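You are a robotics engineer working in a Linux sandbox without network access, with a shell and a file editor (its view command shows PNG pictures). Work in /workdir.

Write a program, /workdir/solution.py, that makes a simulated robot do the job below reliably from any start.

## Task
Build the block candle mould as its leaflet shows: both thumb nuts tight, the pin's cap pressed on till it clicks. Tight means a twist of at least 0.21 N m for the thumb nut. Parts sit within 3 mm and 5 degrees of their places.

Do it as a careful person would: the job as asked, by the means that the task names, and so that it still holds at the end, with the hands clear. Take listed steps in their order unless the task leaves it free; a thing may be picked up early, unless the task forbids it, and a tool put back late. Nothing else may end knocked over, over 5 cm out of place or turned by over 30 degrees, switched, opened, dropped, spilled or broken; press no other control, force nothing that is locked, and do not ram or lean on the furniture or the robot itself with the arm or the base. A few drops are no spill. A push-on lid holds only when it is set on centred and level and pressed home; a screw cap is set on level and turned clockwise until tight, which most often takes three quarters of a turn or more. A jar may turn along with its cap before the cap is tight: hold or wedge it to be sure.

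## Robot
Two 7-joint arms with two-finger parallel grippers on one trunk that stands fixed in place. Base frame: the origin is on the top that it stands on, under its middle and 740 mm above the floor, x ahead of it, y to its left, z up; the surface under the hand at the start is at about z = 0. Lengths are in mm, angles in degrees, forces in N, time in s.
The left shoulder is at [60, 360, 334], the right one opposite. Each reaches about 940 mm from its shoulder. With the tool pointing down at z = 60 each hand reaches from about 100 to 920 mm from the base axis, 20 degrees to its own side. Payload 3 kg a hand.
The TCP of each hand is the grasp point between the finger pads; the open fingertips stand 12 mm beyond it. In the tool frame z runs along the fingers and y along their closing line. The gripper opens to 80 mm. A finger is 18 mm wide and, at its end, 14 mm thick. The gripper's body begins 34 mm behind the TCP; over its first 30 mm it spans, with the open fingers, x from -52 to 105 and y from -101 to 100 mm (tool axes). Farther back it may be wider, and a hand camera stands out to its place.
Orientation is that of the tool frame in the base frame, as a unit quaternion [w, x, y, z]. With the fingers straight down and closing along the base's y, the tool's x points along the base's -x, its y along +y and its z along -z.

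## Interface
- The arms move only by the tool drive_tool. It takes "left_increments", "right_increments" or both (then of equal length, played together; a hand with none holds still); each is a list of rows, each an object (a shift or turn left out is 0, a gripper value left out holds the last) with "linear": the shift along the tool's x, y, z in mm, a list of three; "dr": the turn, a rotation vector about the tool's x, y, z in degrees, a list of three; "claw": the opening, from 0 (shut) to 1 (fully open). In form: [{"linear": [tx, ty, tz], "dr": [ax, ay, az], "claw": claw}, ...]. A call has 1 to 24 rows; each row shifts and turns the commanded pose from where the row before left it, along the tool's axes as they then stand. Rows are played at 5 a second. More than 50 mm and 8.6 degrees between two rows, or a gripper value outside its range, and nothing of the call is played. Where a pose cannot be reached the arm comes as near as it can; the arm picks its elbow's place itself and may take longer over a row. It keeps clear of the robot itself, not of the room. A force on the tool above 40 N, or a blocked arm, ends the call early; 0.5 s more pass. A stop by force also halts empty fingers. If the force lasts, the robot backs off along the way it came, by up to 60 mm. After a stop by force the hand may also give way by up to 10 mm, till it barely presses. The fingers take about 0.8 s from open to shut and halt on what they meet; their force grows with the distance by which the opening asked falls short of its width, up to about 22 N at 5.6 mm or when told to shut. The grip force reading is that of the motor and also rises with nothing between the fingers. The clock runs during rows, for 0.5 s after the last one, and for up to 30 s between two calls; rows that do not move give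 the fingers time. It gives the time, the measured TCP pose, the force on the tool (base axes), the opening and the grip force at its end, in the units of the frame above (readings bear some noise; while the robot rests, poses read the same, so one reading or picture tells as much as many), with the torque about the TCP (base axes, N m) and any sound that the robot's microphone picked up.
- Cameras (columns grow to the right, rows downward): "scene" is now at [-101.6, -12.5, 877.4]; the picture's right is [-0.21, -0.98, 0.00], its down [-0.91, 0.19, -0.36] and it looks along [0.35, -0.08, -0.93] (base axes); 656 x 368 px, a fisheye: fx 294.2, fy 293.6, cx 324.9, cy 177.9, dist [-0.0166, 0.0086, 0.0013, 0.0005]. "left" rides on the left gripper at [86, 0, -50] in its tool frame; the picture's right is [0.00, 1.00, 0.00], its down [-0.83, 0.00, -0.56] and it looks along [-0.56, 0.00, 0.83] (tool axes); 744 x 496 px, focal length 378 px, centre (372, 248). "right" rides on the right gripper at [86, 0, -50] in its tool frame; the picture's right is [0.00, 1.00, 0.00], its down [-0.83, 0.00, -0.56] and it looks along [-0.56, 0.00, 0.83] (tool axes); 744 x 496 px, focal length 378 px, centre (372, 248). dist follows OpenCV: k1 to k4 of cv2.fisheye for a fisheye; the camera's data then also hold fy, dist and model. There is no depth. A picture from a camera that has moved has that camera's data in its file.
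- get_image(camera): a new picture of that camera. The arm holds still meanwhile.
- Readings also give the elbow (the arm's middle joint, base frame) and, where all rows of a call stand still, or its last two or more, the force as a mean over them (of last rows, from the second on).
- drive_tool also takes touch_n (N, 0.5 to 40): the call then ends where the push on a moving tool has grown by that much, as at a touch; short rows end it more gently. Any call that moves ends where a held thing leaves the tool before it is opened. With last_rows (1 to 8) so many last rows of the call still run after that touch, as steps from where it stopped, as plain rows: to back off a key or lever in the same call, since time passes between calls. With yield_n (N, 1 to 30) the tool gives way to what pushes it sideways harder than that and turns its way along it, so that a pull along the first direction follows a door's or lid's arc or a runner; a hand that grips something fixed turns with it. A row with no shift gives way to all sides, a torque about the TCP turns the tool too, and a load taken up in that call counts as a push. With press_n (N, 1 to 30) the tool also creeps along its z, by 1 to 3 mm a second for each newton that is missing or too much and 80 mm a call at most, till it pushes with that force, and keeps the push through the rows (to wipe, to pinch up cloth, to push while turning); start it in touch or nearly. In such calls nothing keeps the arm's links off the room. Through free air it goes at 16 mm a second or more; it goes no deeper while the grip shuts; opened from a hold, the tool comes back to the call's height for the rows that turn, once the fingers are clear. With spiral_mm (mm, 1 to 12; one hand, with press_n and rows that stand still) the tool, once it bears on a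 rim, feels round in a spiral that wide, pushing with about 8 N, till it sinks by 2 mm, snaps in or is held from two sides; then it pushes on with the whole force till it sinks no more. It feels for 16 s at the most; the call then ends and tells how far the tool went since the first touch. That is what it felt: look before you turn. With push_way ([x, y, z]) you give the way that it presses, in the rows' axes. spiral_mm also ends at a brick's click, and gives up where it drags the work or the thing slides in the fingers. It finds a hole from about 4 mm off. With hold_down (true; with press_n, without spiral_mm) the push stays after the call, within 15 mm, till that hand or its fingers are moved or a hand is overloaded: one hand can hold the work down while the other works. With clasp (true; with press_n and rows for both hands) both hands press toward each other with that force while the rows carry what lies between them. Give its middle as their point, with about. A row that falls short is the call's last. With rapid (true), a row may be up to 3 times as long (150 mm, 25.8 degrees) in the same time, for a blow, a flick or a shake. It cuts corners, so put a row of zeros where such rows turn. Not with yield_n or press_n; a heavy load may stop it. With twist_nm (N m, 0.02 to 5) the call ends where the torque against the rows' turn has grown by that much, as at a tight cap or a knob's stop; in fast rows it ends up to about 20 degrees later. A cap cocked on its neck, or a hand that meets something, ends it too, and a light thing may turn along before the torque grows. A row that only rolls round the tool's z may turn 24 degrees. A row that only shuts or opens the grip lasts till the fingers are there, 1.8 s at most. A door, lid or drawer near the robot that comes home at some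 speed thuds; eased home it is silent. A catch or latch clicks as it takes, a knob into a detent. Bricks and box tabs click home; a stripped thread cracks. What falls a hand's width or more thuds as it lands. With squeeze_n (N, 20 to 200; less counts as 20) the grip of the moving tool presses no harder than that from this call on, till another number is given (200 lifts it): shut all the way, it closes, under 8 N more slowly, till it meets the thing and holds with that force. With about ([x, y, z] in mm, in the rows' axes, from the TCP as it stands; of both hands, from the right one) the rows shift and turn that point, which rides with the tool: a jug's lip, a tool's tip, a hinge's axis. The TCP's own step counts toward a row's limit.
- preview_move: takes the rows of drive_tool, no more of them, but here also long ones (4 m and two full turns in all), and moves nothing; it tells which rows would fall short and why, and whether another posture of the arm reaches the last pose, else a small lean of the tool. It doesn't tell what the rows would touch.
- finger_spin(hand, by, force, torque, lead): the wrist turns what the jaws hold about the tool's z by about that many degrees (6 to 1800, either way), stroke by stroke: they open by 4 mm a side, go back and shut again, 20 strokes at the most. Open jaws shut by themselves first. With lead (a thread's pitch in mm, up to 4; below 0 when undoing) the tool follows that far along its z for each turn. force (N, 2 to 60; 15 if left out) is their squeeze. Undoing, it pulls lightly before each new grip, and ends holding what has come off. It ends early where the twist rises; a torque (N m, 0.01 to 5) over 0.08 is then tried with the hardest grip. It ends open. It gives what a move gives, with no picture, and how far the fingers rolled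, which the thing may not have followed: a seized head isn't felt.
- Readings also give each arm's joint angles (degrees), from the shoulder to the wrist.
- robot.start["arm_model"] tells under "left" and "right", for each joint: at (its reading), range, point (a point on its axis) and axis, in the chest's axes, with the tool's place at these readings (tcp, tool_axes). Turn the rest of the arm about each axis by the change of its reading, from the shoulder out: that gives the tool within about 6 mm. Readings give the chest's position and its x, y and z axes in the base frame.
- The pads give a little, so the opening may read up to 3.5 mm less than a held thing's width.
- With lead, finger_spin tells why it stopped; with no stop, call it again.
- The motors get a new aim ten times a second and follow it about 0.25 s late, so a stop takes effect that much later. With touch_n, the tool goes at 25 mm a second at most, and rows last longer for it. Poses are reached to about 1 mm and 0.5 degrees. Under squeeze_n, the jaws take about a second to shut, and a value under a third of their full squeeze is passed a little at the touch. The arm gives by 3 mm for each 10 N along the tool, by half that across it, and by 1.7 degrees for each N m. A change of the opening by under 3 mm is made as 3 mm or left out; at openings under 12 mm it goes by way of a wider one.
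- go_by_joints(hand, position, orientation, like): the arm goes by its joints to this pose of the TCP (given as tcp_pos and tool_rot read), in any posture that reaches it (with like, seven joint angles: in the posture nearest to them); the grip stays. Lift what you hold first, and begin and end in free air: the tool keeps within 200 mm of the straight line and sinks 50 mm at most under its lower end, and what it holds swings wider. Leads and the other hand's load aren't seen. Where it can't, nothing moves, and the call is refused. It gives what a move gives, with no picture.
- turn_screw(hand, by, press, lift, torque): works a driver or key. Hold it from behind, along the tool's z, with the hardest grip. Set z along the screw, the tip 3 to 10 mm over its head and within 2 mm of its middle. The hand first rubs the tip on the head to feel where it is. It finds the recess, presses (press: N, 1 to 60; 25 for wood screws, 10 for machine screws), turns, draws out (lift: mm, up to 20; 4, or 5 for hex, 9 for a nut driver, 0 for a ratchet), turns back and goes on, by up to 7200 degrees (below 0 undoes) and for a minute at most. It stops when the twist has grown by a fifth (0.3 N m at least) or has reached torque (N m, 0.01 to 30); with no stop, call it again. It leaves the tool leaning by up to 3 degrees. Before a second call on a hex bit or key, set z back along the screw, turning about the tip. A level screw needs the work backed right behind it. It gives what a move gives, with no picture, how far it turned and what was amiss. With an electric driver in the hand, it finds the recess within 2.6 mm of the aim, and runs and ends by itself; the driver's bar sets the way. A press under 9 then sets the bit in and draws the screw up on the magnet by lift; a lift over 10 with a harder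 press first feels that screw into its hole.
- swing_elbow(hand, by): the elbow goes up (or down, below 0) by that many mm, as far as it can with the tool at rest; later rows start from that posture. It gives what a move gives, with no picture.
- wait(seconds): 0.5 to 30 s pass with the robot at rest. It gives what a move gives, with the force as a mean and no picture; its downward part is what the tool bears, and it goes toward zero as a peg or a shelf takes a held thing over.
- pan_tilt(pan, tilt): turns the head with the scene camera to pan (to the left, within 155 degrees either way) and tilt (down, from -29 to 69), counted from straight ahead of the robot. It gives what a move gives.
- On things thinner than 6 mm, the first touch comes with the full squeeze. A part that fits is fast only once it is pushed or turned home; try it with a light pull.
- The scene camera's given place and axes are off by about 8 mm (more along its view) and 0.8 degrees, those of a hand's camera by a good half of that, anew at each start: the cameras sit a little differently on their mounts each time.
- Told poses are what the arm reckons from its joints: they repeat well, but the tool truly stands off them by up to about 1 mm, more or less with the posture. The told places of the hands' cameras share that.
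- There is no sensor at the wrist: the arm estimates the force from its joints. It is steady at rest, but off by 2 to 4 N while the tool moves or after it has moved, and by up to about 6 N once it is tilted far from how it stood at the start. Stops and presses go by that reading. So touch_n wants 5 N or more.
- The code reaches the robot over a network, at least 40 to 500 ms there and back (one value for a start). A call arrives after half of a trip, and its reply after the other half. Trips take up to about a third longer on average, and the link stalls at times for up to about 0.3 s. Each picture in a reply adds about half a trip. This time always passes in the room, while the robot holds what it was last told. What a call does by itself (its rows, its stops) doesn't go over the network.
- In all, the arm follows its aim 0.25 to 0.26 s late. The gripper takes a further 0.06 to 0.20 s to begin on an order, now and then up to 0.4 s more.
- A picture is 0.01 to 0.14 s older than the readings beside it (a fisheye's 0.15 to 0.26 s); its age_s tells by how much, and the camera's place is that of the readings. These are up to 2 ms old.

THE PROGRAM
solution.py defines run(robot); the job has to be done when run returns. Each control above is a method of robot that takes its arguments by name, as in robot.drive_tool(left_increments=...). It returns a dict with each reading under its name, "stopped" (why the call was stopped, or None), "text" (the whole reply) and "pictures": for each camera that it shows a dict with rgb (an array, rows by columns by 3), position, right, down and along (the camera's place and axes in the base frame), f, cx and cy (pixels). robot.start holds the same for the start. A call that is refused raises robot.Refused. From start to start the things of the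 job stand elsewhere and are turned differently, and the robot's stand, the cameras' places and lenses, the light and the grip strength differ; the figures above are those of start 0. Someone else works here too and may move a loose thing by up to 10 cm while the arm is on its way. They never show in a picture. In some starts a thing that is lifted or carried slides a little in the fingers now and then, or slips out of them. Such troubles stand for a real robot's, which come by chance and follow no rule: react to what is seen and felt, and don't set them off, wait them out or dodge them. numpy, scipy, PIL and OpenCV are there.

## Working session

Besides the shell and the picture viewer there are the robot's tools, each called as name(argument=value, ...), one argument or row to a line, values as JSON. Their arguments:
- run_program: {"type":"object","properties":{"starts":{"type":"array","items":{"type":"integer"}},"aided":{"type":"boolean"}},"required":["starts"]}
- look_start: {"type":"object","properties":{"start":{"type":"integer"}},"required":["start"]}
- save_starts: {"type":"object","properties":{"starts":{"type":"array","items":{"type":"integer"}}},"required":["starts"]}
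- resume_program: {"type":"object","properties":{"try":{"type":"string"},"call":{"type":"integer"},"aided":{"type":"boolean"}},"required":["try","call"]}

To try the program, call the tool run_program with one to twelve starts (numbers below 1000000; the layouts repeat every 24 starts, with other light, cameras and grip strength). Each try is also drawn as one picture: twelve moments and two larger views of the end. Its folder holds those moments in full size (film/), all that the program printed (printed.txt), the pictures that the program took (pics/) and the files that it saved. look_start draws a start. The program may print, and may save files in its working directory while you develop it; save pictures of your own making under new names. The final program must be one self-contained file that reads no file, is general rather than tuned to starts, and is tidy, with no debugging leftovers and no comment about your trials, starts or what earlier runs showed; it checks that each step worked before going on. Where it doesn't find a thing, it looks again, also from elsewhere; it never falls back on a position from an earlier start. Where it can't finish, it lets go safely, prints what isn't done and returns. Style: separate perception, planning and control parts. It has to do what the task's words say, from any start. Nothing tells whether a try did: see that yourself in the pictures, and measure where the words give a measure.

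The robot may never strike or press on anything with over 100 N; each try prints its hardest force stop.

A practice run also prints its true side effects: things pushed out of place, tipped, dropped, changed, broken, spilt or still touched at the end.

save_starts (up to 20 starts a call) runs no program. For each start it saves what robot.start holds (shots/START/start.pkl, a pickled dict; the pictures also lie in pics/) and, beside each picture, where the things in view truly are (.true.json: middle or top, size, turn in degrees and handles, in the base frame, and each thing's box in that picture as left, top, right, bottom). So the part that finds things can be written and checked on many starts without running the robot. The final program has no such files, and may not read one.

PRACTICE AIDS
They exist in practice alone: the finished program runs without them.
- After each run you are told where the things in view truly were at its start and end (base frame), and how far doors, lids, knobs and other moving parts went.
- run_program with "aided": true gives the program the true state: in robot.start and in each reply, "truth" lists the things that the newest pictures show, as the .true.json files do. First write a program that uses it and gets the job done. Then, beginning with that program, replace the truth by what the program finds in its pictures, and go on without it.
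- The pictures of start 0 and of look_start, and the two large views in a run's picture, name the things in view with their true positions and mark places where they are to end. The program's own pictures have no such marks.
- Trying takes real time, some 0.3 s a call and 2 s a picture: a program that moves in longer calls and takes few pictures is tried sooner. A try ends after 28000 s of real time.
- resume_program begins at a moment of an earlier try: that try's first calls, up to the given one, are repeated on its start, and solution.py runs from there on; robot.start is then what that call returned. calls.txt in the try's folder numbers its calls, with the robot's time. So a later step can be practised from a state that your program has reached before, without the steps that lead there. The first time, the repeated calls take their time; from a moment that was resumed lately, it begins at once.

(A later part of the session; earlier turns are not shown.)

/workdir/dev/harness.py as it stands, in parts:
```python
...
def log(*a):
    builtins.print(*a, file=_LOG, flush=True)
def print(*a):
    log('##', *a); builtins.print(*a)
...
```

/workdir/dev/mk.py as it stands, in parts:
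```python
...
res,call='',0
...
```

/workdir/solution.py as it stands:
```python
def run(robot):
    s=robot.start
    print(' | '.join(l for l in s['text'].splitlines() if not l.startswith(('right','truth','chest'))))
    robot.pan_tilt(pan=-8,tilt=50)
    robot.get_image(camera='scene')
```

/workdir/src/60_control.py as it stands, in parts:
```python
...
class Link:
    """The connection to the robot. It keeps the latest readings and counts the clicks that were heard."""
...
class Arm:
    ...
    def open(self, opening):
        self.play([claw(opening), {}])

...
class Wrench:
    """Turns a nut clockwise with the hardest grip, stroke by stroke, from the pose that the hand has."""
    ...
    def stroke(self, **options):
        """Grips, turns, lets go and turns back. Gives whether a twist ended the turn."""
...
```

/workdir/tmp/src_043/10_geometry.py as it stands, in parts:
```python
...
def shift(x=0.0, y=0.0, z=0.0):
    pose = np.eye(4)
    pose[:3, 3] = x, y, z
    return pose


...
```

```bash
cd /workdir; cat src/50_planner.py
```

```text
class Clutter:
    """Points on the skins of the things that an arm has to keep clear of."""

    def __init__(self, things, *others):
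        self.points = np.concatenate([[(0, 0, -999)], *others,
                                      *(carry(thing.pose, thing.kind.shape.skin) for thing in things)])
        self.tree = cKDTree(self.points[::3])

    def distance(self, points):
        return np.minimum(self.tree.query(points, distance_upper_bound=150)[0], 150)

    def near(self, pose, reach):
        """The points within a level reach of a pose."""
        return self.points[np.linalg.norm(self.points[:, :2] - pose[:2, 3], axis=1) < reach]


class Scene:
    """What the program knows of the things on the table. A part in a hand is not among them."""

    def __init__(self):
        self.things, self.table = [], None
        self.strangers = np.zeros((0, 3))  # points on things that are no part of the job

    def all_of(self, kind):
        return [thing for thing in self.things if thing.kind is kind]

    @property
    def placed(self):
        """The things whose places are known."""
        return [thing for thing in self.things if not thing.astray and not (thing.on and thing.on.astray)]

    def blockers(self, *without):
        return [(thing.pose, thing.kind.shape.solids) for thing in self.placed if thing not in without]

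    def clutter(self, without=None, filled=()):
        """The clutter without one thing, as it will be once some more seats are filled."""
        coming = [Thing(seat.kind, seat.pose) for seat in filled]
        return Clutter([thing for thing in self.things if thing is not without] + coming, self.strangers)

    def vacant(self, kind, seats=None):
        """Those of some seats, or else of the rack's slots, that are for a kind and have none like it in them."""
        seats = rack_slots(*self.all_of(RACK)) if seats is None else seats
        return [seat for seat in seats if seat.kind is kind and not self.is_taken(kind, seat.pose)]

    def is_taken(self, kind, pose):
        """Whether a known thing of a kind's shape is about where one at some pose would be."""
        middle = Thing(kind, pose).middle
        return any(np.linalg.norm((thing.middle - middle) * [1, 1, 0.6]) < 14
                   for thing in self.placed if thing.kind.shape is kind.shape)


@dataclass(eq=False)
class Route:
    """A way between a gate high over the table and a pose for work, from which it rises straight up."""
    side: str
    gate: np.ndarray
    above: np.ndarray
    lifted: np.ndarray
    work: np.ndarray
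    stroke: list  # the poses that the hand has to go through from the pose for work
    posture: np.ndarray  # at the gate
    cost: float


@dataclass(eq=False)
class Move:
    """How one arm takes a part to a seat."""
    thing: Thing
    hold: Hold
    fetch: Route
    seat: Seat
    twin: np.ndarray
    drop: float
    bring: Route
    cost: float


GATE_HEIGHT = 330.0
ROOM = box((-400, 680), (-1000, 540), (-400, 1400))  # the arms stay within this
PARKED = {'left': np.array([0, -54, 0, 132, 0, 102, 0.0]), 'right': np.array([-18, -42, -28, 126, -20, 95, -12.0])}
ARM_COSTS = {'right': 0.0, 'left': 2.0}
STROKE = 60.0  # how far a nut is turned in one grip
# How a route may bow on its way up: a climb with a step and a tilt toward a heading, which is 0 away from the
# shoulder, and then the height of its gate.
BOWS = [(40, *bow, GATE_HEIGHT) for bow in ((0, 0, 0), (45, 0, 0), (0, 15, 0), (90, 0, 0), (-45, 0, 0),
                                            (40, 15, 70), (40, 15, -70), (-90, 0, 0), (0, -15, 0))]
BOWS += [(130, 100, 0, 0, GATE_HEIGHT), (170, 116, -36, -11, 190), (125, 160, -35, 0, 190)]
WIDE_BOWS = [(climb, step, tilt, heading, height) for height, heading, (climb, step), tilt in itertools.product(
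    (GATE_HEIGHT, 190), sorted(range(-150, 181, 30), key=abs), ((25, 70), (130, 60), (40, 130), (110, 130)), (0, -25))]


def gap_to_solids(points, pose, solids):
    """The least distance from some points to each of some boxes at a pose, up to 10 mm."""
    local = pose[:3, :3].T @ points.T - (pose[:3, 3] @ pose[:3, :3])[:, None]
    low, high = solids[:, 0].min(axis=0) - 10, solids[:, 1].max(axis=0) + 10
    near = ((local > low[:, None]) & (local < high[:, None])).all(axis=0)
    return box_distance(local.T[near], solids).min(axis=0, initial=10) if near.any() else np.full(len(solids), 10.0)


def hand_is_clear(points, poses, opening):
    solids = hand_solids(opening)
    needed = np.where(np.arange(len(solids)) < 6, 0.8, 4.0)
    for pose in poses:
        lowest = pose[2, 3] + (solids * pose[2, :3]).min(axis=1).sum(axis=1)
        if (lowest < needed).any() or (
                gap_to_solids(points[points[:, 2] > lowest.min() - 5], pose, solids) < needed).any():
            return False
    return True


def opening_for(hold, taking):
    return min(80.0, max(hold.width + (16 if taking else 8), 13))


def holds_as_it_lies(thing, clutter):
    """More holds for a part that has fallen: from above, with the fingertips as low as its ground allows."""
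    kind, near = thing.kind, clutter.near(thing.pose, 400)
    found = [Hold(shift(z=kind.height) @ turn(x=180) @ hold.pose, hold.width, hold.cost, True)
             for hold in kind.holds if hold.rough and tilt_of(thing.pose) > 170]
    seeds = [hold for hold in kind.holds if hold.pose[2, 2] < -0.999]
    for flip, seed, share, pitch in itertools.product(kind.flips, seeds, (0.55, 0.75, 1), (0, 20, -12, -24, 35, 46)):
        height = share * kind.height if share < 1 else min(seed.pose[2, 3], kind.height - 3)
        pose = thing.pose @ flip @ shift(z=height - seed.pose[2, 3]) @ seed.pose
        across = pose[:3, 1].copy()
        down = unit(across[2] * across - UP)
        pose[:3, :3] = np.c_[np.cross(across, down), across, down]
        for sink in (15, 8, 4, 2.5, 1.2, 0.4) if abs(across[2]) < 0.72 else ():
            work = pose @ shift(z=min(sink - tip_depth(pitch), 0)) @ turn(y=pitch)
            if hand_is_clear(near, [work], opening_for(seed, True)):
                cost = seed.cost + 6 * abs(across[2]) + 2 * share - 1
                found += [Hold(inverse(thing.pose) @ work, seed.width, cost + 5 * rough, rough)
                          for rough in (False, True)]
                break
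    return found


def holds_for(thing, clutter):
    return thing.kind.holds + (holds_as_it_lies(thing, clutter) if thing.fallen else [])


def presses_on(thing):
    """Ways to set the shut fingertips on a part as it lies, on its middle or toward its corners."""
    skin, found, spots = carry(thing.pose, thing.kind.shape.skin), [], [thing.middle]
    for spot in thing.middle + 0.6 * (carry(thing.pose, thing.kind.shape.corners) - thing.middle):
        if all(np.linalg.norm((spot - other)[:2]) > 20 for other in spots):
            spots.append(spot)
    for rank, spot in enumerate(spots):
        top = shift(*spot[:2], skin[np.linalg.norm((skin - spot)[:, :2], axis=1) < 17, 2].max(initial=0))
        found += [Hold(inverse(thing.pose) @ top @ hold.pose, 0, hold.cost + 2 * bool(rank))
                  for hold in DRAGS if hand_is_clear(skin, [top @ hold.pose], 0)]
    return found


def on_table(kind, pose):
    """A part's pose, moved till the part rests on the table with its middle over the origin."""
    return shift(*-carry(pose, [0, 0, kind.height / 2])[:2], -carry(pose, kind.shape.skin)[:, 2].min()) @ pose


def tipped(kind, hold, tilt):
    """How a hand can set a part on the table so near to a tilt that it falls that way: one pose, or none."""
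    leeway, drop = (14, 0.5) if tilt else (32, 5)
    poses = [FINGERS_DOWN @ turn(y=pitch) @ inverse(hold.pose) for pitch in range(-40, 71, 2)]
    for pose in sorted(poses, key=lambda pose: abs(tilt_of(pose) - tilt)):
        if abs(tilt_of(pose) - tilt) > leeway:
            break
        for low in (shift(z=height) @ on_table(kind, pose) for height in (0, drop)):
            if hand_is_clear(np.zeros((0, 3)), [low @ hold.pose], opening_for(hold, False)):
                return [low]
    return []


def stroke_poses(axis, start, angle=STROKE):
    """The poses of a tool that turns a nut clockwise about an upright axis."""
    pivot = shift(*axis[:3, 3])
    return [pivot @ turn(z=-turned) @ inverse(pivot) @ start
            for turned in np.linspace(0, angle, int(abs(angle) / 7.6) + 2)]


def along(step):
    """The motion of a tool that goes through a step, as a function of its first pose."""
    return lambda start: between(start, shift(*step) @ start, 10)


class Planner:
    """Chooses the arm, the hold and the arm's postures for each move of a part."""

    def __init__(self, scene, models):
        self.scene, self.models = scene, models
        self.refused = []  # the routes that the robot said it can't follow
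        self.other_arm = {side: models[other].balls(PARKED[other]) for side, other in itertools.permutations(models)}

    def gaps(self, side, postures, clutter):
        """For each posture, the arm's gaps to its own body, to the other arm and to the room's things."""
        model = self.models[side]
        balls = model.balls(postures)
        room, links = -box_distance(balls, [ROOM])[..., 0], (model.LINK_OF >= 3) & (model.LINK_OF <= 6)
        clear = np.minimum(balls[:, links, 2] - 12, clutter.distance(balls[:, links]) - 7)
        room[:, links] = np.minimum(room[:, links], clear)
        return np.c_[model.own_gap(balls), model.gap_to_arm(balls, self.other_arm[side]),
                     (room - model.RADII)[:, model.LINK_OF >= 3].min(axis=1)]

    def strain(self, side, postures, clutter):
        """How awkward each posture is; infinite where the arm is at a limit or too near anything."""
        model, strain = self.models[side], np.full(len(postures), np.inf)
        usable = np.nan_to_num(model.slack(postures).min(axis=1)) >= 1.5
        if usable.any():
            postures = postures[usable]
            agility = np.linalg.svd(model.jacobians(postures)[1], compute_uv=False)[:, -1]
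            gaps = self.gaps(side, postures, clutter) - [0, 3, 0]
            margins = np.c_[model.slack(postures) / 15, (agility - 15) / 50, (gaps + 2) / [42, 45, 27]]
            costs = 4 * (np.clip(1 - margins, 0, 1) ** 2).sum(axis=1) + np.clip(6 - gaps, 0, 8).sum(axis=1) / 2
            costs += np.abs(postures[:, [2, 4]]).sum(axis=1) / 300
            strain[usable] = np.where(margins.min(axis=1) > 0, costs, np.inf)
        return strain

    def stances(self, side, pose, clutter):
        """The usable postures for a pose, easiest first, and their strains."""
        postures = self.models[side].postures(pose)
        strain = self.strain(side, postures, clutter)
        order = np.argsort(strain)[:np.isfinite(strain).sum()]
        return postures[order], strain[order]

    def trace(self, side, starts, poses, clutter):
        """Follows poses from several postures. Gives the last postures and the cost of each way."""
        model = self.models[side]
        chain = model.follow(starts, poses)
        worst = self.strain(side, chain.reshape(-1, 7), clutter).reshape(-1, len(starts)).max(axis=0)
        cramped = np.nan_to_num(model.slack(chain)).min(axis=(0, 2)) < 8
        return chain[-1], np.maximum(0.3 * worst, worst - 3) + 2.5 * cramped

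    def sweep_is_clear(self, side, start, end, clutter, load):
        """Whether the arm and its load stay in free air while the joints turn evenly."""
        model = self.models[side]
        postures = np.linspace(start, end, int(np.abs(end - start).max() / 4) + 2)
        hand, tools = model.LINK_OF == 7, model.frames(postures)[-1]
        gaps = [*self.gaps(side, postures, clutter).T,
                (clutter.distance(model.balls(postures)[:, hand]) - model.RADII[hand]).min(axis=1),
                tools[:, 2, 3] - GATE_HEIGHT + 60]
        if load is not None:
            gaps.append(clutter.distance([carry(tool, load) for tool in tools]).min(axis=1))
        return all(gap.min() >= min(12, gap[0], gap[-1]) - 1 for gap in gaps)

    def way(self, side, start, end, load=None):
        """Postures that lead from one posture in free air to another. The load is a held part's points."""
        clutter = self.scene.clutter()
        if self.sweep_is_clear(side, start, end, clutter, load):
            return [end]
        chance = np.random.default_rng(0)
        for spread in (20, 35, 55):
            vias = start + chance.uniform(0.2, 0.8, (1500, 1)) * (end - start) + chance.normal(0, spread, (1500, 7))
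            tools = self.models[side].frames(vias)[-1]
            vias = vias[(tools[:, 2, 3] > GATE_HEIGHT) & (tools[:, 2, 2] < -0.4)]
            vias = vias[self.strain(side, vias, clutter) < 5]
            vias = sorted(vias, key=lambda via: np.linalg.norm(via - start) + np.linalg.norm(via - end))[:30]
            firsts = [via for via in vias if self.sweep_is_clear(side, start, via, clutter, load)]
            lasts = [via for via in vias if self.sweep_is_clear(side, via, end, clutter, load)]
            for first, last in sorted(itertools.product(firsts, lasts), key=lambda pair: pair[0] is not pair[1]):
                if self.sweep_is_clear(side, first, last, clutter, load):
                    return [first, end] if first is last else [first, last, end]
        return None

    def route(self, side, kind, hold, work, rise, opening, clutter, limit=np.inf, stroke=()):
        """The easiest route by which a hand gets to a part and away again, with it or without, or None."""
        model, near = self.models[side], clutter.near(work, 300)
        if not hand_is_clear(near, [work, *stroke], opening):
            return None
        starts, strain = self.stances(side, work, clutter)
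        lifted = between(work, shift(z=rise) @ work, 12)
        if not len(starts) or strain[0] > limit or not hand_is_clear(near, lifted, opening):
            return None
        some = np.unique((np.linspace(0, 1, 26) ** 1.5 * (len(starts) - 1)).astype(int))
        strain = strain[some] + (2 * self.trace(side, starts[some], stroke, clutter)[1] if stroke else 0)
        starts = model.follow(starts[some], lifted[::-2][::-1])[-1]
        usable = np.isfinite(strain + self.strain(side, starts, clutter))
        starts, strain, best = starts[usable], strain[usable], None
        with_part = np.r_[near, carry(work @ inverse(hold.pose), kind.shape.skin)]
        outward = bearing(model.shoulder, work[:3, 3])

        def load_gap(pose):
            return gap_to_solids(near, pose @ inverse(hold.pose), kind.shape.solids).min()

        least_gap = min(3, load_gap(lifted[-1]) - 1)
        for climb, step, tilt, heading, height in BOWS + WIDE_BOWS * hold.rough if usable.any() else ():
            pivot = upright(*lifted[-1][:3, 3], outward + heading)
            above = pivot @ shift(step, 0, climb) @ turn(y=tilt) @ inverse(pivot) @ lifted[-1]
            gate = shift(z=max(height - above[2, 3], 1)) @ above
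            way = between(lifted[-1], above, 15) + between(above, gate, 30)
            if hand_is_clear(with_part, way, opening) and all(load_gap(pose) > least_gap for pose in way):
                ends, costs = self.trace(side, starts, way, clutter)
                costs += strain + abs(step) / 150 + abs(tilt) / 25 + 2 * (height < GATE_HEIGHT)
                costs += self.doubt(side, work, ends)
                if costs.min() < (np.inf if best is None else best.cost):
                    best = Route(side, gate, above, lifted[-1], work, stroke, ends[costs.argmin()], costs.min())
                if costs.min() < strain.min() + 1:
                    break
        return best

    def doubt(self, side, work, postures):
        """What it costs more to try a route like some that were refused."""
        costs = np.zeros(len(postures))
        for route in self.refused:
            if route.side == side and apart(route.work, work) < 20 and tilt_of(inverse(route.work) @ work) < 10:
                same = (np.abs(postures - route.posture).max(axis=1) < 20) & is_near(route.work, work, 3, 3)
                costs += np.where(same, np.inf, 1.2)
        return costs

    def direct(self, thing, seats, grip=None, filled=(), routes=None):
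        """The easiest move of a part to one of the seats in one hold, or None.

        With a grip, the part is in that hand already. The move is made once some more seats are filled.
        Routes that were planned before in the same scene can be handed in.
        """
        clutter, kind, best = self.scene.clutter(thing, filled), thing.kind, None
        routes = {} if routes is None else routes

        def route(side, hold, work, rise, opening, limit):
            key = side, rise, opening, *work.round(2).ravel()
            if key not in routes:
                routes[key] = self.route(side, kind, hold, work, rise, opening, clutter, limit)
            return routes[key]

        options = [(grip.side, grip.hold)] if grip else itertools.product(ARM_COSTS, holds_for(thing, clutter))
        for side, hold in sorted(options, key=lambda option: ARM_COSTS[option[0]] + option[1].cost):
            spent = ARM_COSTS[side] + hold.cost
            limit = np.inf if best is None else best.cost - spent - 0.8
            if limit < 0:
                break
            ends, fetch = list(self.ends(seats, hold, clutter)), None
            if ends and not grip:
                rise = 6 if hold.rough else 25
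                fetch = route(side, hold, thing.pose @ hold.pose, rise, opening_for(hold, True), 2 * limit)
                if fetch is None:
                    continue
                spent += 0.5 * fetch.cost
            for seat, twin, drop, work in ends:
                bring = route(side, hold, work, seat.depth - drop + 16, opening_for(hold, False), limit)
                cost = np.inf if bring is None else spent + bring.cost + drop / 25
                cost += 0 if seat.tilt is None else abs(tilt_of(twin) - seat.tilt) / 5
                if cost < (np.inf if best is None else best.cost):
                    best = Move(thing, hold, fetch, seat, twin, drop, bring, cost)
        return best

    @staticmethod
    def ends(seats, hold, clutter):
        """The ways in which the hand has room to set a part on a seat: with the least drop for each twin."""
        twins = None
        for seat in seats:
            near = clutter.near(seat.pose, 300)
            if twins is None:
                twins = seat.kind.twins if seat.tilt is None else tipped(seat.kind, hold, seat.tilt)
            for twin in () if hold.rough and seat.on else twins:
                for drop in seat.drops:
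                    work = shift(z=drop) @ seat.pose @ twin @ hold.pose
                    if hand_is_clear(near, [work], opening_for(hold, False)):
                        yield seat, twin, drop, work
                        break

    def free_spots(self, thing, filled=()):
        """Where a part can be set down: in the rack, or on bare table where the arms have most room."""
        slots = self.scene.vacant(thing.kind)
        return slots + (self.bare_spots(thing, filled) if thing.fallen or not slots else [])

    def bare_spots(self, thing, filled=()):
        """Seats on the table, where a long part that has fallen lies, and any other part stands."""
        kind, clutter, lies = thing.kind, self.scene.clutter(thing, filled), thing.fallen and thing.kind in RACKED
        rest = on_table(kind, turn(x=lies * (94 if kind is PIN else 90)))
        radius = np.linalg.norm(carry(rest, kind.shape.corners)[:, :2], axis=1).max()
        spots = lattice(20, 180, 500, 0) + [320, -200, 0]
        spots = spots[(self.scene.table.room(spots) > radius + 8) & (clutter.distance(spots) > radius + 15)]
        yaws = np.arange(0, 360 / len(kind.flips) if lies else kind.period or 1, 45)
        return [Seat(kind, upright(*spot, yaw) @ rest, 0) for spot in self.roomiest(spots, clutter) for yaw in yaws]

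    def roomiest(self, spots, clutter):
        """Those few of some spots on the table, well apart, where the arms have most room, best first."""
        reach, chosen = np.linalg.norm(spots[:, :2] - self.models['right'].shoulder[:2], axis=1), []
        merit = (clutter.distance(spots + [0, 0, 90]) + np.minimum(clutter.distance(spots), 70)
                 - np.maximum(np.abs(reach - 440) - 130, 0))
        for spot in spots[np.argsort(-merit)]:
            if len(chosen) < 8 and all(np.linalg.norm(spot - other) > 60 for other in chosen):
                chosen.append(spot)
        return chosen

    def relay(self, thing, seats, grip=None, filled=()):
        """A move that sets a part down where a direct move can take it to one of the seats, or None."""
        best, found, routes = None, dict(vars(thing)), {}
        for spot in self.free_spots(thing, filled):
            thing.put(spot.pose)
            second = self.direct(thing, seats, None, filled)
            vars(thing).update(found)
            first = second and self.direct(thing, [spot], grip, (), routes)
            if first:
                first.cost += second.cost + 3
                if best is None or first.cost < best.cost:
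                    best = first
                if second.cost < 6:
                    break
        return best

    def tip_over(self, thing, grip=None):
        """A move that turns a fallen part from its head onto its side, or from there upright, or None."""
        spots = {tuple(spot.pose[:3, 3]) for spot in self.bare_spots(thing)}
        seats = [Seat(thing.kind, upright(*spot, yaw), 0, tilt=90 * (tilt_of(thing.pose) > 120))
                 for spot in spots for yaw in range(0, 360, 45)]
        return self.direct(thing, seats, grip)

    def can_take(self, thing, clutter):
        return any(self.route(side, thing.kind, hold, thing.pose @ hold.pose, 6, opening_for(hold, True), clutter)
                   for side, hold in itertools.product(ARM_COSTS, holds_for(thing, clutter)))

    def move(self, things, seats, grip=None):
        """The next move toward having one of some parts on one of some seats, or None."""
        for thing in things:
            thing.ground()
        things = [thing for thing in things if grip or thing.on or self.can_take(thing, self.scene.clutter(thing))]
        moves = [self.direct(thing, seats, grip) for thing in things]
        if not any(move and move.cost < 12 for move in moves):
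            moves += [self.tip_over(thing, grip) if thing.overturned else self.relay(thing, seats, grip)
                      for thing in things]
        return min(filter(None, moves), key=lambda move: move.cost, default=None)

    def access(self, part, place, choices, motion=lambda work: ()):
        """The easiest of some holds for work on a part that stays on its ground and the route to it, or None.

        The motion gives the poses that the hand has to go through from its pose for work.
        """
        clutter, best, least = self.scene.clutter(part), None, np.inf
        for side, hold in itertools.product(ARM_COSTS, choices):
            spent, work = ARM_COSTS[side] + hold.cost, place @ hold.pose
            if not hold.rough and spent < least:
                route = self.route(side, part.kind, hold, work, 30, opening_for(hold, False), clutter,
                                   least - spent, motion(work))
                if route and spent + route.cost < least:
                    best, least = (hold, route), spent + route.cost
        return best

    def drag(self, thing):
        """A level step that takes a part out into the open and the access for sliding it so, or None."""
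        clutter, kind, start = self.scene.clutter(thing), thing.kind, thing.middle * [1, 1, 0]
        near, skin, spots = clutter.near(thing.pose, 400), carry(thing.pose, kind.shape.skin), []
        least_gap = min(gap_to_solids(near, thing.pose, kind.shape.solids).min(), 6) - 1.5
        for way in np.c_[ring(1, 24), np.zeros(24)]:
            ahead = start + way * (((skin - start) @ way).max() + 10)
            for step in np.outer(np.arange(10, 181, 10), way):
                if gap_to_solids(near, shift(*step) @ thing.pose, kind.shape.solids).min() < least_gap:
                    break
                if step @ way >= 30 and self.scene.table.room(ahead + step) > 0:
                    spots.append(start + step)
        steps = [spot - start for spot in self.roomiest(np.reshape(spots, (-1, 3)), clutter)]
        choices = sorted(presses_on(thing), key=lambda hold: hold.cost)
        for sure, step in itertools.product((True, False), steps):
            if self.can_take(Thing(kind, shift(*step) @ thing.pose), clutter) is sure:
                access = self.access(thing, thing.pose, choices, along(step))
                if access:
                    return step, access
        return None

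    def elbow_room(self, base):
        """Places a little farther out for a base that stands too near a shoulder, best first."""
        columns = np.array([ArmModel.MAST[0, :2], *(model.shoulder[:2] for model in self.models.values())])
        clutter, skin, found = self.scene.clutter(base), carry(base.pose, BASE.shape.skin), []

        def distances(step):
            return np.linalg.norm(base.pose[:2, 3] + step[:2] - columns, axis=1)

        now = distances(np.zeros(2))[1:].min()
        for step in lattice(7, 42, 42, 0) if now < 280 else ():
            gap = clutter.distance(skin[::3] + np.outer(np.linspace(0.25, 1, 4), step)[:, None]).min(axis=1)
            gain = min(distances(step)[1:].min(), 330) - now
            if gain > 15 and gap[-1] > 12 and gap.min() > 8 and np.linalg.norm(step) < 45:
                merit = gain + min(distances(step)[0], 280) + min(gap[-1], 40) / 3 - np.linalg.norm(step) / 4
                found.append((merit, step))
        return [base.pose[:3, 3] * [1, 1, 0] + step for _, step in sorted(found, key=lambda pair: -pair[0])][:24:3]
```

```bash
cd /workdir; cat src/20_kit.py
```

```text
# ================================================================================================
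# The kit
# ================================================================================================

class Shape:
    """The edges that a camera can see of a thing, and boxes that fill it."""

    def __init__(self, spacing, *solids):
        self.spacing = spacing
        self.solids = np.array(solids)
        self.skin = np.concatenate([box_skin(solid, max(5.0, spacing)) for solid in solids])
        self.corners = np.concatenate([box_skin(solid, 999) for solid in solids])
        self.edges = np.zeros((0, 4, 3))  # a point, the edge's way, and the normals of its two faces
        self.rods, self.domes = [], []

    def line(self, start, end, face, other_face):
        start, way = np.array(start, float), np.subtract(end, start)
        count = max(1, round(np.linalg.norm(way) / self.spacing) - 1)
        samples = [[start + way * (k + 1) / (count + 1), unit(way), face, other_face]
                   for k in range(count)]
        self.edges = np.concatenate([self.edges, samples])
        return self

    def rim(self, outline, z, up=1, hole=False):
        """The border of a face that looks up or down; outlines run anticlockwise."""
        for start, end in zip(outline, np.roll(outline, -1, axis=0)):
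            side = [0, 0, up] if hole else np.cross([*unit(end - start), 0], [0, 0, 1])
            self.line([*start, z], [*end, z], [0, 0, up], side)
        return self

    def prism(self, outline, low, high):
        ways = np.c_[unit(np.roll(outline, -1, axis=0) - outline), np.zeros(len(outline))]
        for corner, before, after in zip(outline, np.roll(ways, 1, axis=0), ways):
            if np.cross(before, after)[2] > 0:
                self.line([*corner, low], [*corner, high], *np.cross([before, after], [0, 0, 1]))
        return self.rim(outline, high).rim(outline, low, up=-1)

    def bore(self, outline, low, high):
        return self.rim(outline, high, hole=True).rim(outline, low, up=-1, hole=True)

    def dome(self, radius, top, fillet):
        """The rounded upper border of a round thing, which shows only as its outline."""
        self.domes.append((radius - fillet, top - fillet, fillet))
        return self

    def rod(self, radius, low, high, x=0.0):
        self.rods.append((radius, low, high, x))
        return self

    def joined(self, parts):
        """This shape with others on it, which are given with their places, turned by quarter turns."""
        whole = copy.copy(self)
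        for shape, place in parts:
            edges = shape.edges @ place[:3, :3].T
            edges[:, 0] += place[:3, 3]
            whole.edges = np.concatenate([whole.edges, edges[::3]])
            whole.solids = np.concatenate([whole.solids, np.sort(carry(place, shape.solids), axis=1)])
        return whole

    def seen_from(self, eye):
        """Points on the edges that face an eye, and the edges' ways there."""
        facing = np.einsum('nk,nfk->nf', unit(eye - self.edges[:, 0]), self.edges[:, 2:]).max(axis=1)
        seen = [self.edges[facing > 0.12, :2]]
        for radius, low, high, x in self.rods:
            off = eye[:2] - [x, 0]
            if np.linalg.norm(off) > 2 * radius:
                heights = np.linspace(low, high, round((high - low) / self.spacing) + 2)[1:-1]
                for side in (1, -1):
                    angle = np.arctan2(off[1], off[0]) + side * np.arccos(radius / np.linalg.norm(off))
                    seen.append([[[x + radius * np.cos(angle), radius * np.sin(angle), z], [0, 0, 1]]
                                 for z in heights])
        for radius, z, fillet in self.domes:
            sight = eye - z * UP
            axes = np.linalg.svd(sight[None])[2][1:]
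            normals = ring(1, 180) @ axes
            normals += np.outer(radius * np.linalg.norm(normals[:, :2], axis=1) + fillet, sight) / (sight @ sight)
            loop = (radius * unit(normals * [1, 1, 0]) + fillet * unit(normals) + z * UP)[np.r_[:180, 0]]
            run = np.r_[0, np.linalg.norm(np.diff(loop @ axes.T, axis=0), axis=1).cumsum()]
            count = 40 if radius > 3 else int(np.clip(7000 / np.linalg.norm(sight), 16, 80))  # more on a tip near by
            marks = np.linspace(0, run[-1], count, endpoint=False)
            points = np.transpose([np.interp(marks, run, values) for values in loop.T])
            ways = unit(np.roll(points, -1, axis=0) - np.roll(points, 1, axis=0))
            seen.append(np.stack([points, ways], axis=1)[points[:, 2] > z + 0.05 * fillet])
        return np.concatenate(seen).transpose(1, 0, 2)


def level_spots(outline, z):
    return np.c_[outline, np.full(len(outline), z)]


def axis_spots(low, high):
    return np.outer(np.linspace(low, high, 6), [0, 0, 1])


BASE_TOP, POST_TOP, BAR_TOP, STUD_TIP, STUD_X, SOCKET_AT = 21.0, 107.0, 125.0, 138.0, 78.0, 36.0
THREAD, LEAD = 6.5, 1.0  # how far a nut is screwed down from where it drops to, and how far with each turn
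SOCKETS = rectangle(SOCKET_AT, SOCKET_AT)


def base_shape():
    studs = [solid for x in (-STUD_X, STUD_X)
             for solid in drum(6, (BASE_TOP, POST_TOP), x) + drum(3, (POST_TOP, STUD_TIP), x)]
    shape = Shape(3.0, box(95, 56, (0, BASE_TOP)), *studs).prism(rectangle(95, 56), 0, BASE_TOP)
    shape.rim(rectangle(24, 24), BASE_TOP, hole=True)
    for x, y in SOCKETS:
        shape.rim(rectangle(9.5, 9.5, x, y), BASE_TOP, hole=True)
    for x in (-STUD_X, STUD_X):
        shape.rod(6, BASE_TOP, POST_TOP, x).rod(3, POST_TOP + 2, STUD_TIP - 2, x)
    return shape


def post_shape():
    side = np.array([(-9, -9), (-2.5, -9), (-2.5, -5), (2.5, -5), (2.5, -9)])
    outline = np.concatenate([side @ turn(z=90 * k)[:2, :2].T for k in range(4)])
    ribs = [box(x, y, (0, 100)) for x in ((-9, -2.5), (2.5, 9)) for y in ((-9, -2.5), (2.5, 9))]
    shape = Shape(5.0, box(5, 5, (0, 100)), *ribs).prism(outline, 0, 100)
    shape.spacing = 1.3
    return shape.rim(outline, 100).rim(outline, 0, up=-1)


def wall_shape():
    shape = Shape(4.0, box(30.5, 2, (0, 86))).prism(rectangle(30.5, 2), 0, 86)
    shape.spacing = 1.0
    for x in (-30.5, 30.5):
        for z, up in ((0, -1), (86, 1)):
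            shape.line([x, -2, z], [x, 2, z], [0, 0, up], [np.sign(x), 0, 0])
    return shape


def frame_shape():
    half = np.array([(-47, -47), (47, -47), (47, -13), (90, -13), (90, 13), (47, 13)])
    rails = [box(*spans, (0, 10)) for rail in ((-47, -29), (29, 47))
             for spans in ((47, rail), (rail, 47))]
    shape = Shape(3.0, *rails, box((47, 90), 13, (0, 10)), box((-90, -47), 13, (0, 10)))
    shape.prism(np.r_[half, -half], 0, 10).prism(rectangle(29, 29)[::-1], 0, 10)
    return shape.bore(ring(3.75, 12, STUD_X), 0, 10).bore(ring(3.75, 12, -STUD_X), 0, 10)


def bar_shape():
    shape = Shape(3.0, box(90, 9, (0, 8))).prism(rectangle(90, 9), 0, 8).bore(ring(3.3, 12), 0, 8)
    return shape.bore(ring(3.75, 12, STUD_X), 0, 8).bore(ring(3.75, 12, -STUD_X), 0, 8)


def nut_shape():
    shape = Shape(2.0, *drum(13.8, (4, 14)), box(4.8, 4.8, (0, 4))).bore(ring(3.1, 12), 0, 14).rim(ring(13.8, 36), 14)
    return shape.rod(13.8, 4, 14).rim(ring(13.8, 36), 4, up=-1).rod(6.8, 0, 4).rim(ring(6.8, 18), 0, up=-1)


def rack_shape():
    shape = Shape(5.0, box(73.3, 126.2, (0, 18))).prism(rectangle(73.3, 126.2), 0, 18)
    for x, y in rectangle(25, 25, -26.5, 78.5):
        shape.rim(rectangle(10, 10, x, y), 18, hole=True)
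    return shape.rim(ring(11.4, 24, 50.4, 78.5), 18, hole=True)


@dataclass(eq=False)
class Hold:
    """A way to hold a part: the tool's pose in the part's frame, and the width between the fingers."""
    pose: np.ndarray
    width: float
    cost: float = 0.0
    rough: bool = False  # good only for moving the part to a better spot


def tip_depth(pitch):
    """How far the fingertips of a leaning hand reach below its grasp point."""
    return 12 * np.cos(np.radians(pitch)) + 9 * np.sin(np.radians(abs(pitch)))


def holds(width, floor, places, yaws, pitches=(0, 12, -12, 25, -25, 38, -38, 50), cost=0.0):
    """Holds whose fingertips reach down to a floor, at places (x, y) of the part turned by yaws."""
    return [Hold(turn(z=yaw) @ shift(x, y, floor + tip_depth(pitch)) @ FINGERS_DOWN @ turn(y=pitch),
                 width, cost + abs(pitch) / 12 + 0.3 * rank)
            for (rank, (x, y)), yaw, pitch in itertools.product(enumerate(places), yaws, pitches)]


def presses(floor, pitches):
    """Poses of the shut fingers with their tips, or the lower edge of these, at a height over the origin."""
    edges = np.sign(pitches) * (12 * np.sin(np.radians(np.abs(pitches))) - 9 * np.cos(np.radians(pitches)))
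    return [hold for pitch, x in zip(pitches, edges) for hold in holds(0, floor, [(x, 0)], ALL_ROUND, [pitch])]


def rough_holds(width, rim, yaws, cost=4.0):
    """Holds on the near side of a low part by a leaning hand, whose fingertips reach just past a rim."""
    leans = ((-12, 2, 11.3), (-18, 2, 12.3), (-24, 2, 13.1), (46, 2, 11.1), (51, 6, 9))  # pitch, floor, reach
    return [Hold(hold.pose, width, cost + floor / 4 + 4 / bite, True)
            for (pitch, floor, reach), bite in itertools.product(leans, (6, 2))
            for hold in holds(width, floor, [(np.sign(pitch) * (rim + reach - bite), 0)], yaws, [pitch])]


@dataclass(eq=False)
class Kind:
    """One sort of thing. Its frame has the origin under its middle and z up, as it is built in."""
    name: str
    shape: Shape
    paint: str
    spots: np.ndarray  # points inside it, where a camera sees its paint
    period: float = 180.0  # the turn about z after which it looks the same
    rest: np.ndarray = field(default_factory=shift)  # how it is laid out on the table
    steepest: float = 0.0  # how far from upright it can be once it has fallen
    reversible: bool = False  # whether it is the same upside down
    holds: list = field(default_factory=list)

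    @property
    def height(self):
        return self.shape.corners[:, 2].max()

    @property
    def girth(self):
        """How far it reaches out from its axis."""
        return np.linalg.norm(self.shape.corners[:, :2], axis=1).max()

    @property
    def flips(self):
        return [shift(), shift(z=self.height) @ turn(x=180)][:1 + self.reversible]

    @property
    def twins(self):
        """The turns that leave it looking the same."""
        return [flip @ turn(z=yaw) for flip in self.flips for yaw in np.arange(0, 360, self.period or 22.5)]


BASE = Kind('base', base_shape(), 'metal', level_spots(np.r_[[(0, 0)], rectangle(88, 49)], 18))
RACK = Kind('rack', rack_shape(), 'wood', period=360.0,
            spots=level_spots(np.r_[[(30, 0)], rectangle(45, 118, 20), rectangle(18, 40, 45)], 16))
LEAFLET = Kind('leaflet', Shape(12.0, box(210, (0, 4), (0, 297))).prism(rectangle(210, 2, 0, 2), 0, 297),
               'paper', np.array([(x, 2, 6) for x in (0, -200, -100, 100, 200)]), 360.0, turn(x=-27))
REST = Kind('rest', Shape(5.0, box(42, 75, (0, 12))), 'wood', np.zeros((0, 3)))
PAD = Kind('pad', Shape(2.0, box(23, 23, (0, 14))).prism(rectangle(23, 23), 0, 14)
           .rim(ring(11, 24), 14, hole=True), 'pink', level_spots(ring(17, 8), 12), 90.0, steepest=180)
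PIN = Kind('pin', Shape(3.0, *drum(2, (0, 118)), *drum(10, (0, 5))).rod(2, 6, 117)
           .rim(ring(9.85, 24), 4.8).rim(ring(9.85, 24), 0.2, up=-1).dome(2, 118, 0.5),
           'metal', axis_spots(5, 110), 0.0, steepest=120)
POST = Kind('post', post_shape(), 'metal', axis_spots(25, 95), 90.0, steepest=90, reversible=True)
WALL, WALL_SPOTS = wall_shape(), np.array([(x, 0, z) for z in (50, 80) for x in (0, -20, 20)])
FLUTED_WALL = Kind('fluted wall', WALL, 'teal', WALL_SPOTS, steepest=90, reversible=True)
SMOOTH_WALL = Kind('smooth wall', WALL, 'amber', WALL_SPOTS, steepest=90, reversible=True)
FRAME = Kind('frame', frame_shape(), 'black',
             level_spots(np.r_[ring(38, 4), rectangle(38, 38), [(62, 0), (-62, 0)]], 8),
             rest=shift(z=12), steepest=25)
BAR = Kind('bar', bar_shape(), 'red', level_spots([(x, 0) for x in (12, -12, 45, -45, 66, -66)], 6),
           rest=shift(z=12), steepest=25)
NUT = Kind('nut', nut_shape(), 'brass', level_spots(ring(8.5, 6), 12), 0.0, steepest=180)
CAP = Kind('cap', Shape(1.5, *drum(9, (0, 14))).rim(ring(9, 36), 0, up=-1).rod(9, 0, 12)
           .dome(9, 15, 3), 'black', level_spots(np.r_[[(0, 0)], ring(4, 5)], 8), 0.0, steepest=180)
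RACKED = (PIN, POST, FLUTED_WALL, SMOOTH_WALL)

HALVES, QUARTERS, ALL_ROUND = (0, 180), (0, 90, 180, 270), np.arange(0, 360, 22.5)
PAD.holds = holds(46, 5.5, [(0, 0), (-15, 0), (15, 0)], QUARTERS, (0, 15, -15, 30, -30, -38, 50))
PAD.holds += [hold for skew in (0, 10, -10, 20, -20) for hold in
              rough_holds(46 + abs(skew) / 2, 19 - abs(skew) / 3, np.add(QUARTERS, skew), 4 + abs(skew) / 8)]
PIN.holds = holds(4, 98, [(0, 0)], ALL_ROUND)
POST.holds = holds(18, 77, [(0, 0)], QUARTERS)
FLUTED_WALL.holds = SMOOTH_WALL.holds = holds(61, 71, [(0, 0)], (90, 270)) + holds(4, 71, [(0, 0)], HALVES, cost=8)
FRAME.holds = holds(18, 1, [(17, 38), (17, -38), (-17, 38), (-17, -38)], HALVES) + holds(
    26, 1, [(60, 0), (-60, 0)], HALVES)
BAR.holds = holds(18, 1, [(-14, 0), (14, 0), (-45, 0), (45, 0)], HALVES)
NUT.holds = holds(27.5, 3, [(0, 0)], ALL_ROUND) + rough_holds(27.5, 0, np.arange(0, 360, 11.25))
CAP.holds = holds(18, 2, [(0, 0)], ALL_ROUND) + rough_holds(18, 0, np.arange(0, 360, 11.25))
# The base is taken by the web between two sockets, with a corner of each fingertip in one of them.
BASE.holds = [hold for pitch in (40, -28) for hold in holds(50, 14.5, [(np.sign(pitch) * 38, 0)], (90, 270), [pitch])]
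CAP_PUSHES, DRAGS = presses(19, (0, 20, -20, 35, -35)), presses(4, (0, 18, -18, 35, 47))


@dataclass(eq=False)
class Seat:
    """Where a part belongs on another, and through what depth it is guided on its way down."""
    kind: Kind
    place: np.ndarray
    depth: float
    on: object = None
    drops: tuple = (0,)  # the heights above its place at which it may be let go
    guides: list = field(default_factory=list)  # the seats of the parts whose tops lead it in
    tilt: float = None  # for a spot on the table where a fallen part is tipped over: the tilt that it is to end at
    part: object = None  # what sits in it
    fast: bool = False  # whether that is screwed tight or has clicked home

    @property
    def pose(self):
        return self.place if self.on is None else self.on.pose @ self.place

    @property
    def mouth(self):
        """Its pose, moved as far as the tops of its guides stand off their own places."""
        if not self.guides:
            return self.pose
        tops = [[0, 0, guide.kind.height] for guide in self.guides]
        due = np.array([carry(guide.pose, top) for guide, top in zip(self.guides, tops)])[:, :2] @ [1, 1j]
        seen = np.array([carry(guide.part.pose, top) for guide, top in zip(self.guides, tops)])[:, :2] @ [1, 1j]
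        off = (seen - due).mean()
        yaw = np.angle((seen[-1] - seen[0]) * np.conj(due[-1] - due[0]), deg=True) if len(due) > 1 else 0
        return shift(off.real, off.imag) @ self.pose @ turn(z=yaw)

    @property
    def done(self):
        return self.part is not None and (self.fast or self.kind not in (NUT, CAP))

    def misfit(self, thing):
        """How far off this seat a thing is, as a share of what is allowed."""
        off = inverse(self.pose) @ thing.pose
        if self.kind is NUT:
            off[2, 3] = max(off[2, 3], 0)
        return max(np.linalg.norm(off[:3, 3]) / (3.8 if self.kind is CAP else 2.8), tilt_of(off) / 4)


def leaflet_steps(base):
    """The seats of the leaflet's steps 2 to 9, in their order."""
    pad = Seat(PAD, shift(z=17), 4, base, drops=(0, 1))
    pin = Seat(PIN, shift(z=26), 5, base, guides=[pad])
    posts = [Seat(POST, shift(x, y, 7), 14, base) for x, y in SOCKETS]
    walls = [Seat(kind, turn(z=90 * k) @ shift(0, -SOCKET_AT, BASE_TOP), POST_TOP - BASE_TOP, base,
                  drops=(17, 22, 28), guides=[posts[k], posts[(k + 1) % 4]])
             for kind, k in ((FLUTED_WALL, 1), (FLUTED_WALL, 3), (SMOOTH_WALL, 0), (SMOOTH_WALL, 2))]
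    return [pad, pin, *posts, *walls, Seat(FRAME, shift(z=POST_TOP), 31, base),
            Seat(BAR, shift(z=117), 27, base, guides=[pin]),
            *(Seat(NUT, shift(x, 0, BAR_TOP + THREAD), 6.5, base) for x in (-STUD_X, STUD_X)),
            Seat(CAP, shift(z=136), 8, base, guides=[pin])]


def rack_slots(rack):
    """The rack's slots; either kind of wall may stand in those of the walls."""
    return [Seat(PIN, shift(50.4, 78.5, 5), 13, rack),
            *(Seat(POST, shift(x, y, 5), 13, rack) for x, y in rectangle(25, 25, -26.5, 78.5)),
            *(Seat(kind, shift(-26.5, 3.5 - 38 * k, 5), 13, rack)
              for k in range(4) for kind in (FLUTED_WALL, SMOOTH_WALL))]


@dataclass(eq=False)
class Thing:
    """A thing in the room. Its place is counted from what it stands on, and moves with that."""
    kind: Kind
    place: np.ndarray
    on: object = None
    drift: np.ndarray = field(default_factory=shift)  # how far off its place the latest pictures show it
    astray: bool = False  # whether it has to be looked for

    @property
    def anchor(self):
        return self.place if self.on is None else self.on.pose @ self.place

    @property
    def pose(self):
        return self.anchor @ self.drift

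    @property
    def middle(self):
        return carry(self.pose, [0, 0, self.kind.height / 2])

    @property
    def fallen(self):
        return self.on is None and tilt_of(self.place) > 1

    @property
    def overturned(self):
        """Whether it is a low part that lies on its side or on its head."""
        return self.kind.steepest == 180 and tilt_of(self.pose) > 45

    def ground(self):
        """Lays a fallen thing on the table, where the pictures show it a hair over or under that."""
        lowest = carry(self.pose, self.kind.shape.skin)[:, 2].min()
        if self.fallen and lowest < 1.5:
            self.put(shift(z=-lowest) @ self.pose)

    def put(self, pose, on=None):
        self.place, self.on, self.drift = pose if on is None else inverse(on.pose) @ pose, on, shift()


def hand_solids(opening):
    """Boxes that fill the gripper and its camera, in the tool frame; the first six are the fingers."""
    fingers = [box(half, np.sort(side * (opening / 2 + np.array(out))), span) for side in (1, -1)
               for half, out, span in ((9, (0, 14), (-10, 12)), (10.5, (0, 21), (-22, -10)),
                                       (10.5, (0, 27), (-35, -22)))]
    return np.array([*fingers, box(22, 101, (-103, -34)), box((-52, -22), 16, (-76, -38)),
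                     box((76, 117), 14, (-80, -41)), box((22, 100), 14, (-103, -66)),
                     box(30, 98, (-150, -103)), box(45, 45, (-170, -100))])
```

```bash
cd /workdir; cat dev/mk.py; cat dev/m_short.py; cat dev/final.py; cat src/10_geometry.py | sed -n 1,80p
```

```text
"""mk.py main_file [run_dir checkpoint_tag] : builds a dev solution.py"""
import sys,glob,pickle,base64,zlib
src=''.join(open(f).read() for f in sorted(glob.glob('/workdir/src/*.py')))
res,call='',0
if len(sys.argv)>2:
    raw=open(f'{sys.argv[2]}/cp_{sys.argv[3]}.pkl','rb').read(); res=base64.b64encode(zlib.compress(raw)).decode(); call=pickle.loads(raw)['call']; print('resume',sys.argv[2].split('/')[-1],'call',call)
open('/workdir/solution.py','w').write(src+f'\n\nRESUME={res!r}\nRESUME_CALL={call}\n'+open('/workdir/dev/harness.py').read()+open(sys.argv[1]).read())
def _short(self, gap, twist):
    self.stroke(); return True
Wrench.tighten = _short
_gauge = Lookout.gauge
def _g(self, *a):
    _gauge(self, *a); return 0
Lookout.gauge = _g
def dev_main(b, st):
    b.build()
"""final.py : builds the tidy solution.py from src (drops the dev hooks)."""
import glob,re,ast
src=''.join(open(f).read() for f in sorted(glob.glob('/workdir/src/*.py')))
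lines=src.split('\n'); drop=set()
for node in ast.walk(ast.parse(src)):
    if isinstance(node,ast.Expr) and isinstance(node.value,ast.Call) and getattr(node.value.func,'id','') in ('log','checkpoint'):
        drop|=set(range(node.lineno-1,node.end_lineno))
src='\n'.join(l for k,l in enumerate(lines) if k not in drop and not l.endswith('# dev'))
def sub(a,b):
    global src
    assert src.count(a)==1,(a,src.count(a)); src=src.replace(a,b)
sub('''        if not self.seats:
            self.pilot.begin()
            self.lookout.survey()
            self.seats = leaflet_steps(*self.scene.all_of(BASE))
''','''        self.pilot.begin()
        self.lookout.survey()
        self.seats = leaflet_steps(*self.scene.all_of(BASE))
''')
sub(' * (not self.seats[0].part)','')
sub('def __init__(self, robot, start):\n        self.link, self.scene, self.arms = Link(robot), Scene(), {}','def __init__(self, robot):\n        self.link, self.scene, self.arms, start = Link(robot), Scene(), {}, robot.start')
sub('Builder(robot, robot.start)','Builder(robot)')
ast.parse(src); open('/workdir/solution.py','w').write(src)
for k,l in enumerate(src.split('\n')):
    if len(l)>120: print('long',k+1,len(l),l.strip()[:60])
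print(len(src.split('\n')),'lines')
"""Builds the block candle mould as its leaflet shows.

The file has five parts: geometry, the kit, perception, planning and control, and then the job.
Lengths are in mm and angles in degrees; poses are 4 x 4 matrices in the robot's base frame.
"""
import contextlib
import copy
import itertools
from collections import Counter
from dataclasses import dataclass, field

import cv2
import numpy as np
from scipy.optimize import least_squares
from scipy.spatial import cKDTree
from scipy.spatial.transform import Rotation


class Trouble(Exception):
    """A step did not work; the text says what was seen or felt."""
    weight = 1.0  # how much it counts toward giving the step up
    blame = 0  # how much it counts against the route that the hand was on


class Refusal(Trouble):
    """The robot would not carry out a motion; nothing has moved."""
    weight = 0.0


class Shortfall(Trouble):
    """A hand did not get to its aim, though nothing stopped it."""
    blame = 1


class Bump(Trouble):
    """A hand met something on its way."""
    blame = 3


class NoWay(Trouble):
    """The planner finds no way to do a step."""
    weight = 3.0


class Impasse(Exception):
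    """The job can't be finished; the text says why."""


class GivenUp(Impasse):
    """A step has been tried too often."""


# ================================================================================================
# Geometry
# ================================================================================================

def shift(x=0.0, y=0.0, z=0.0):
    pose = np.eye(4)
    pose[:3, 3] = x, y, z
    return pose


def turn(x=0.0, y=0.0, z=0.0):
    """The turn about the rotation vector (x, y, z)."""
    pose = np.eye(4)
    pose[:3, :3] = cv2.Rodrigues(np.radians([float(x), float(y), float(z)]))[0]
    return pose


def upright(x, y, z=0.0, yaw=0.0):
    return shift(x, y, z) @ turn(z=yaw)


def nudge(step):
    """The pose of six numbers: a shift, then a rotation vector."""
    return shift(*step[:3]) @ turn(*step[3:6])


def as_step(pose):
    return np.r_[pose[:3, 3], Rotation.from_matrix(pose[:3, :3]).as_rotvec(degrees=True)]
```

```bash
cd /workdir; cat > dev/m_n73.py <<'EOF'
def run(robot):
    link=Link(robot); arm=Arm(link,'right',None,None)
    if 'clock' not in robot.start: link.call('wait',seconds=0.5)
    T=arm.tool; log(T)
    w=Wrench(arm,shift(*T[:3,3]),35.5)
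    def snap():
        p=link.call('get_image',camera='right')['pictures']['right']
    try:
        snap()
        for k in range(2): w.stroke()
        snap()
        for k in range(3): w.stroke(twist_nm=0.25); snap()
        for k in range(3): w.stroke(); snap()
    except Trouble as t: log(t); snap()
    builtins.print(open('log.txt').read())
EOF
python3 dev/mk.py dev/m_n73.py
```

```text
(no output)
```

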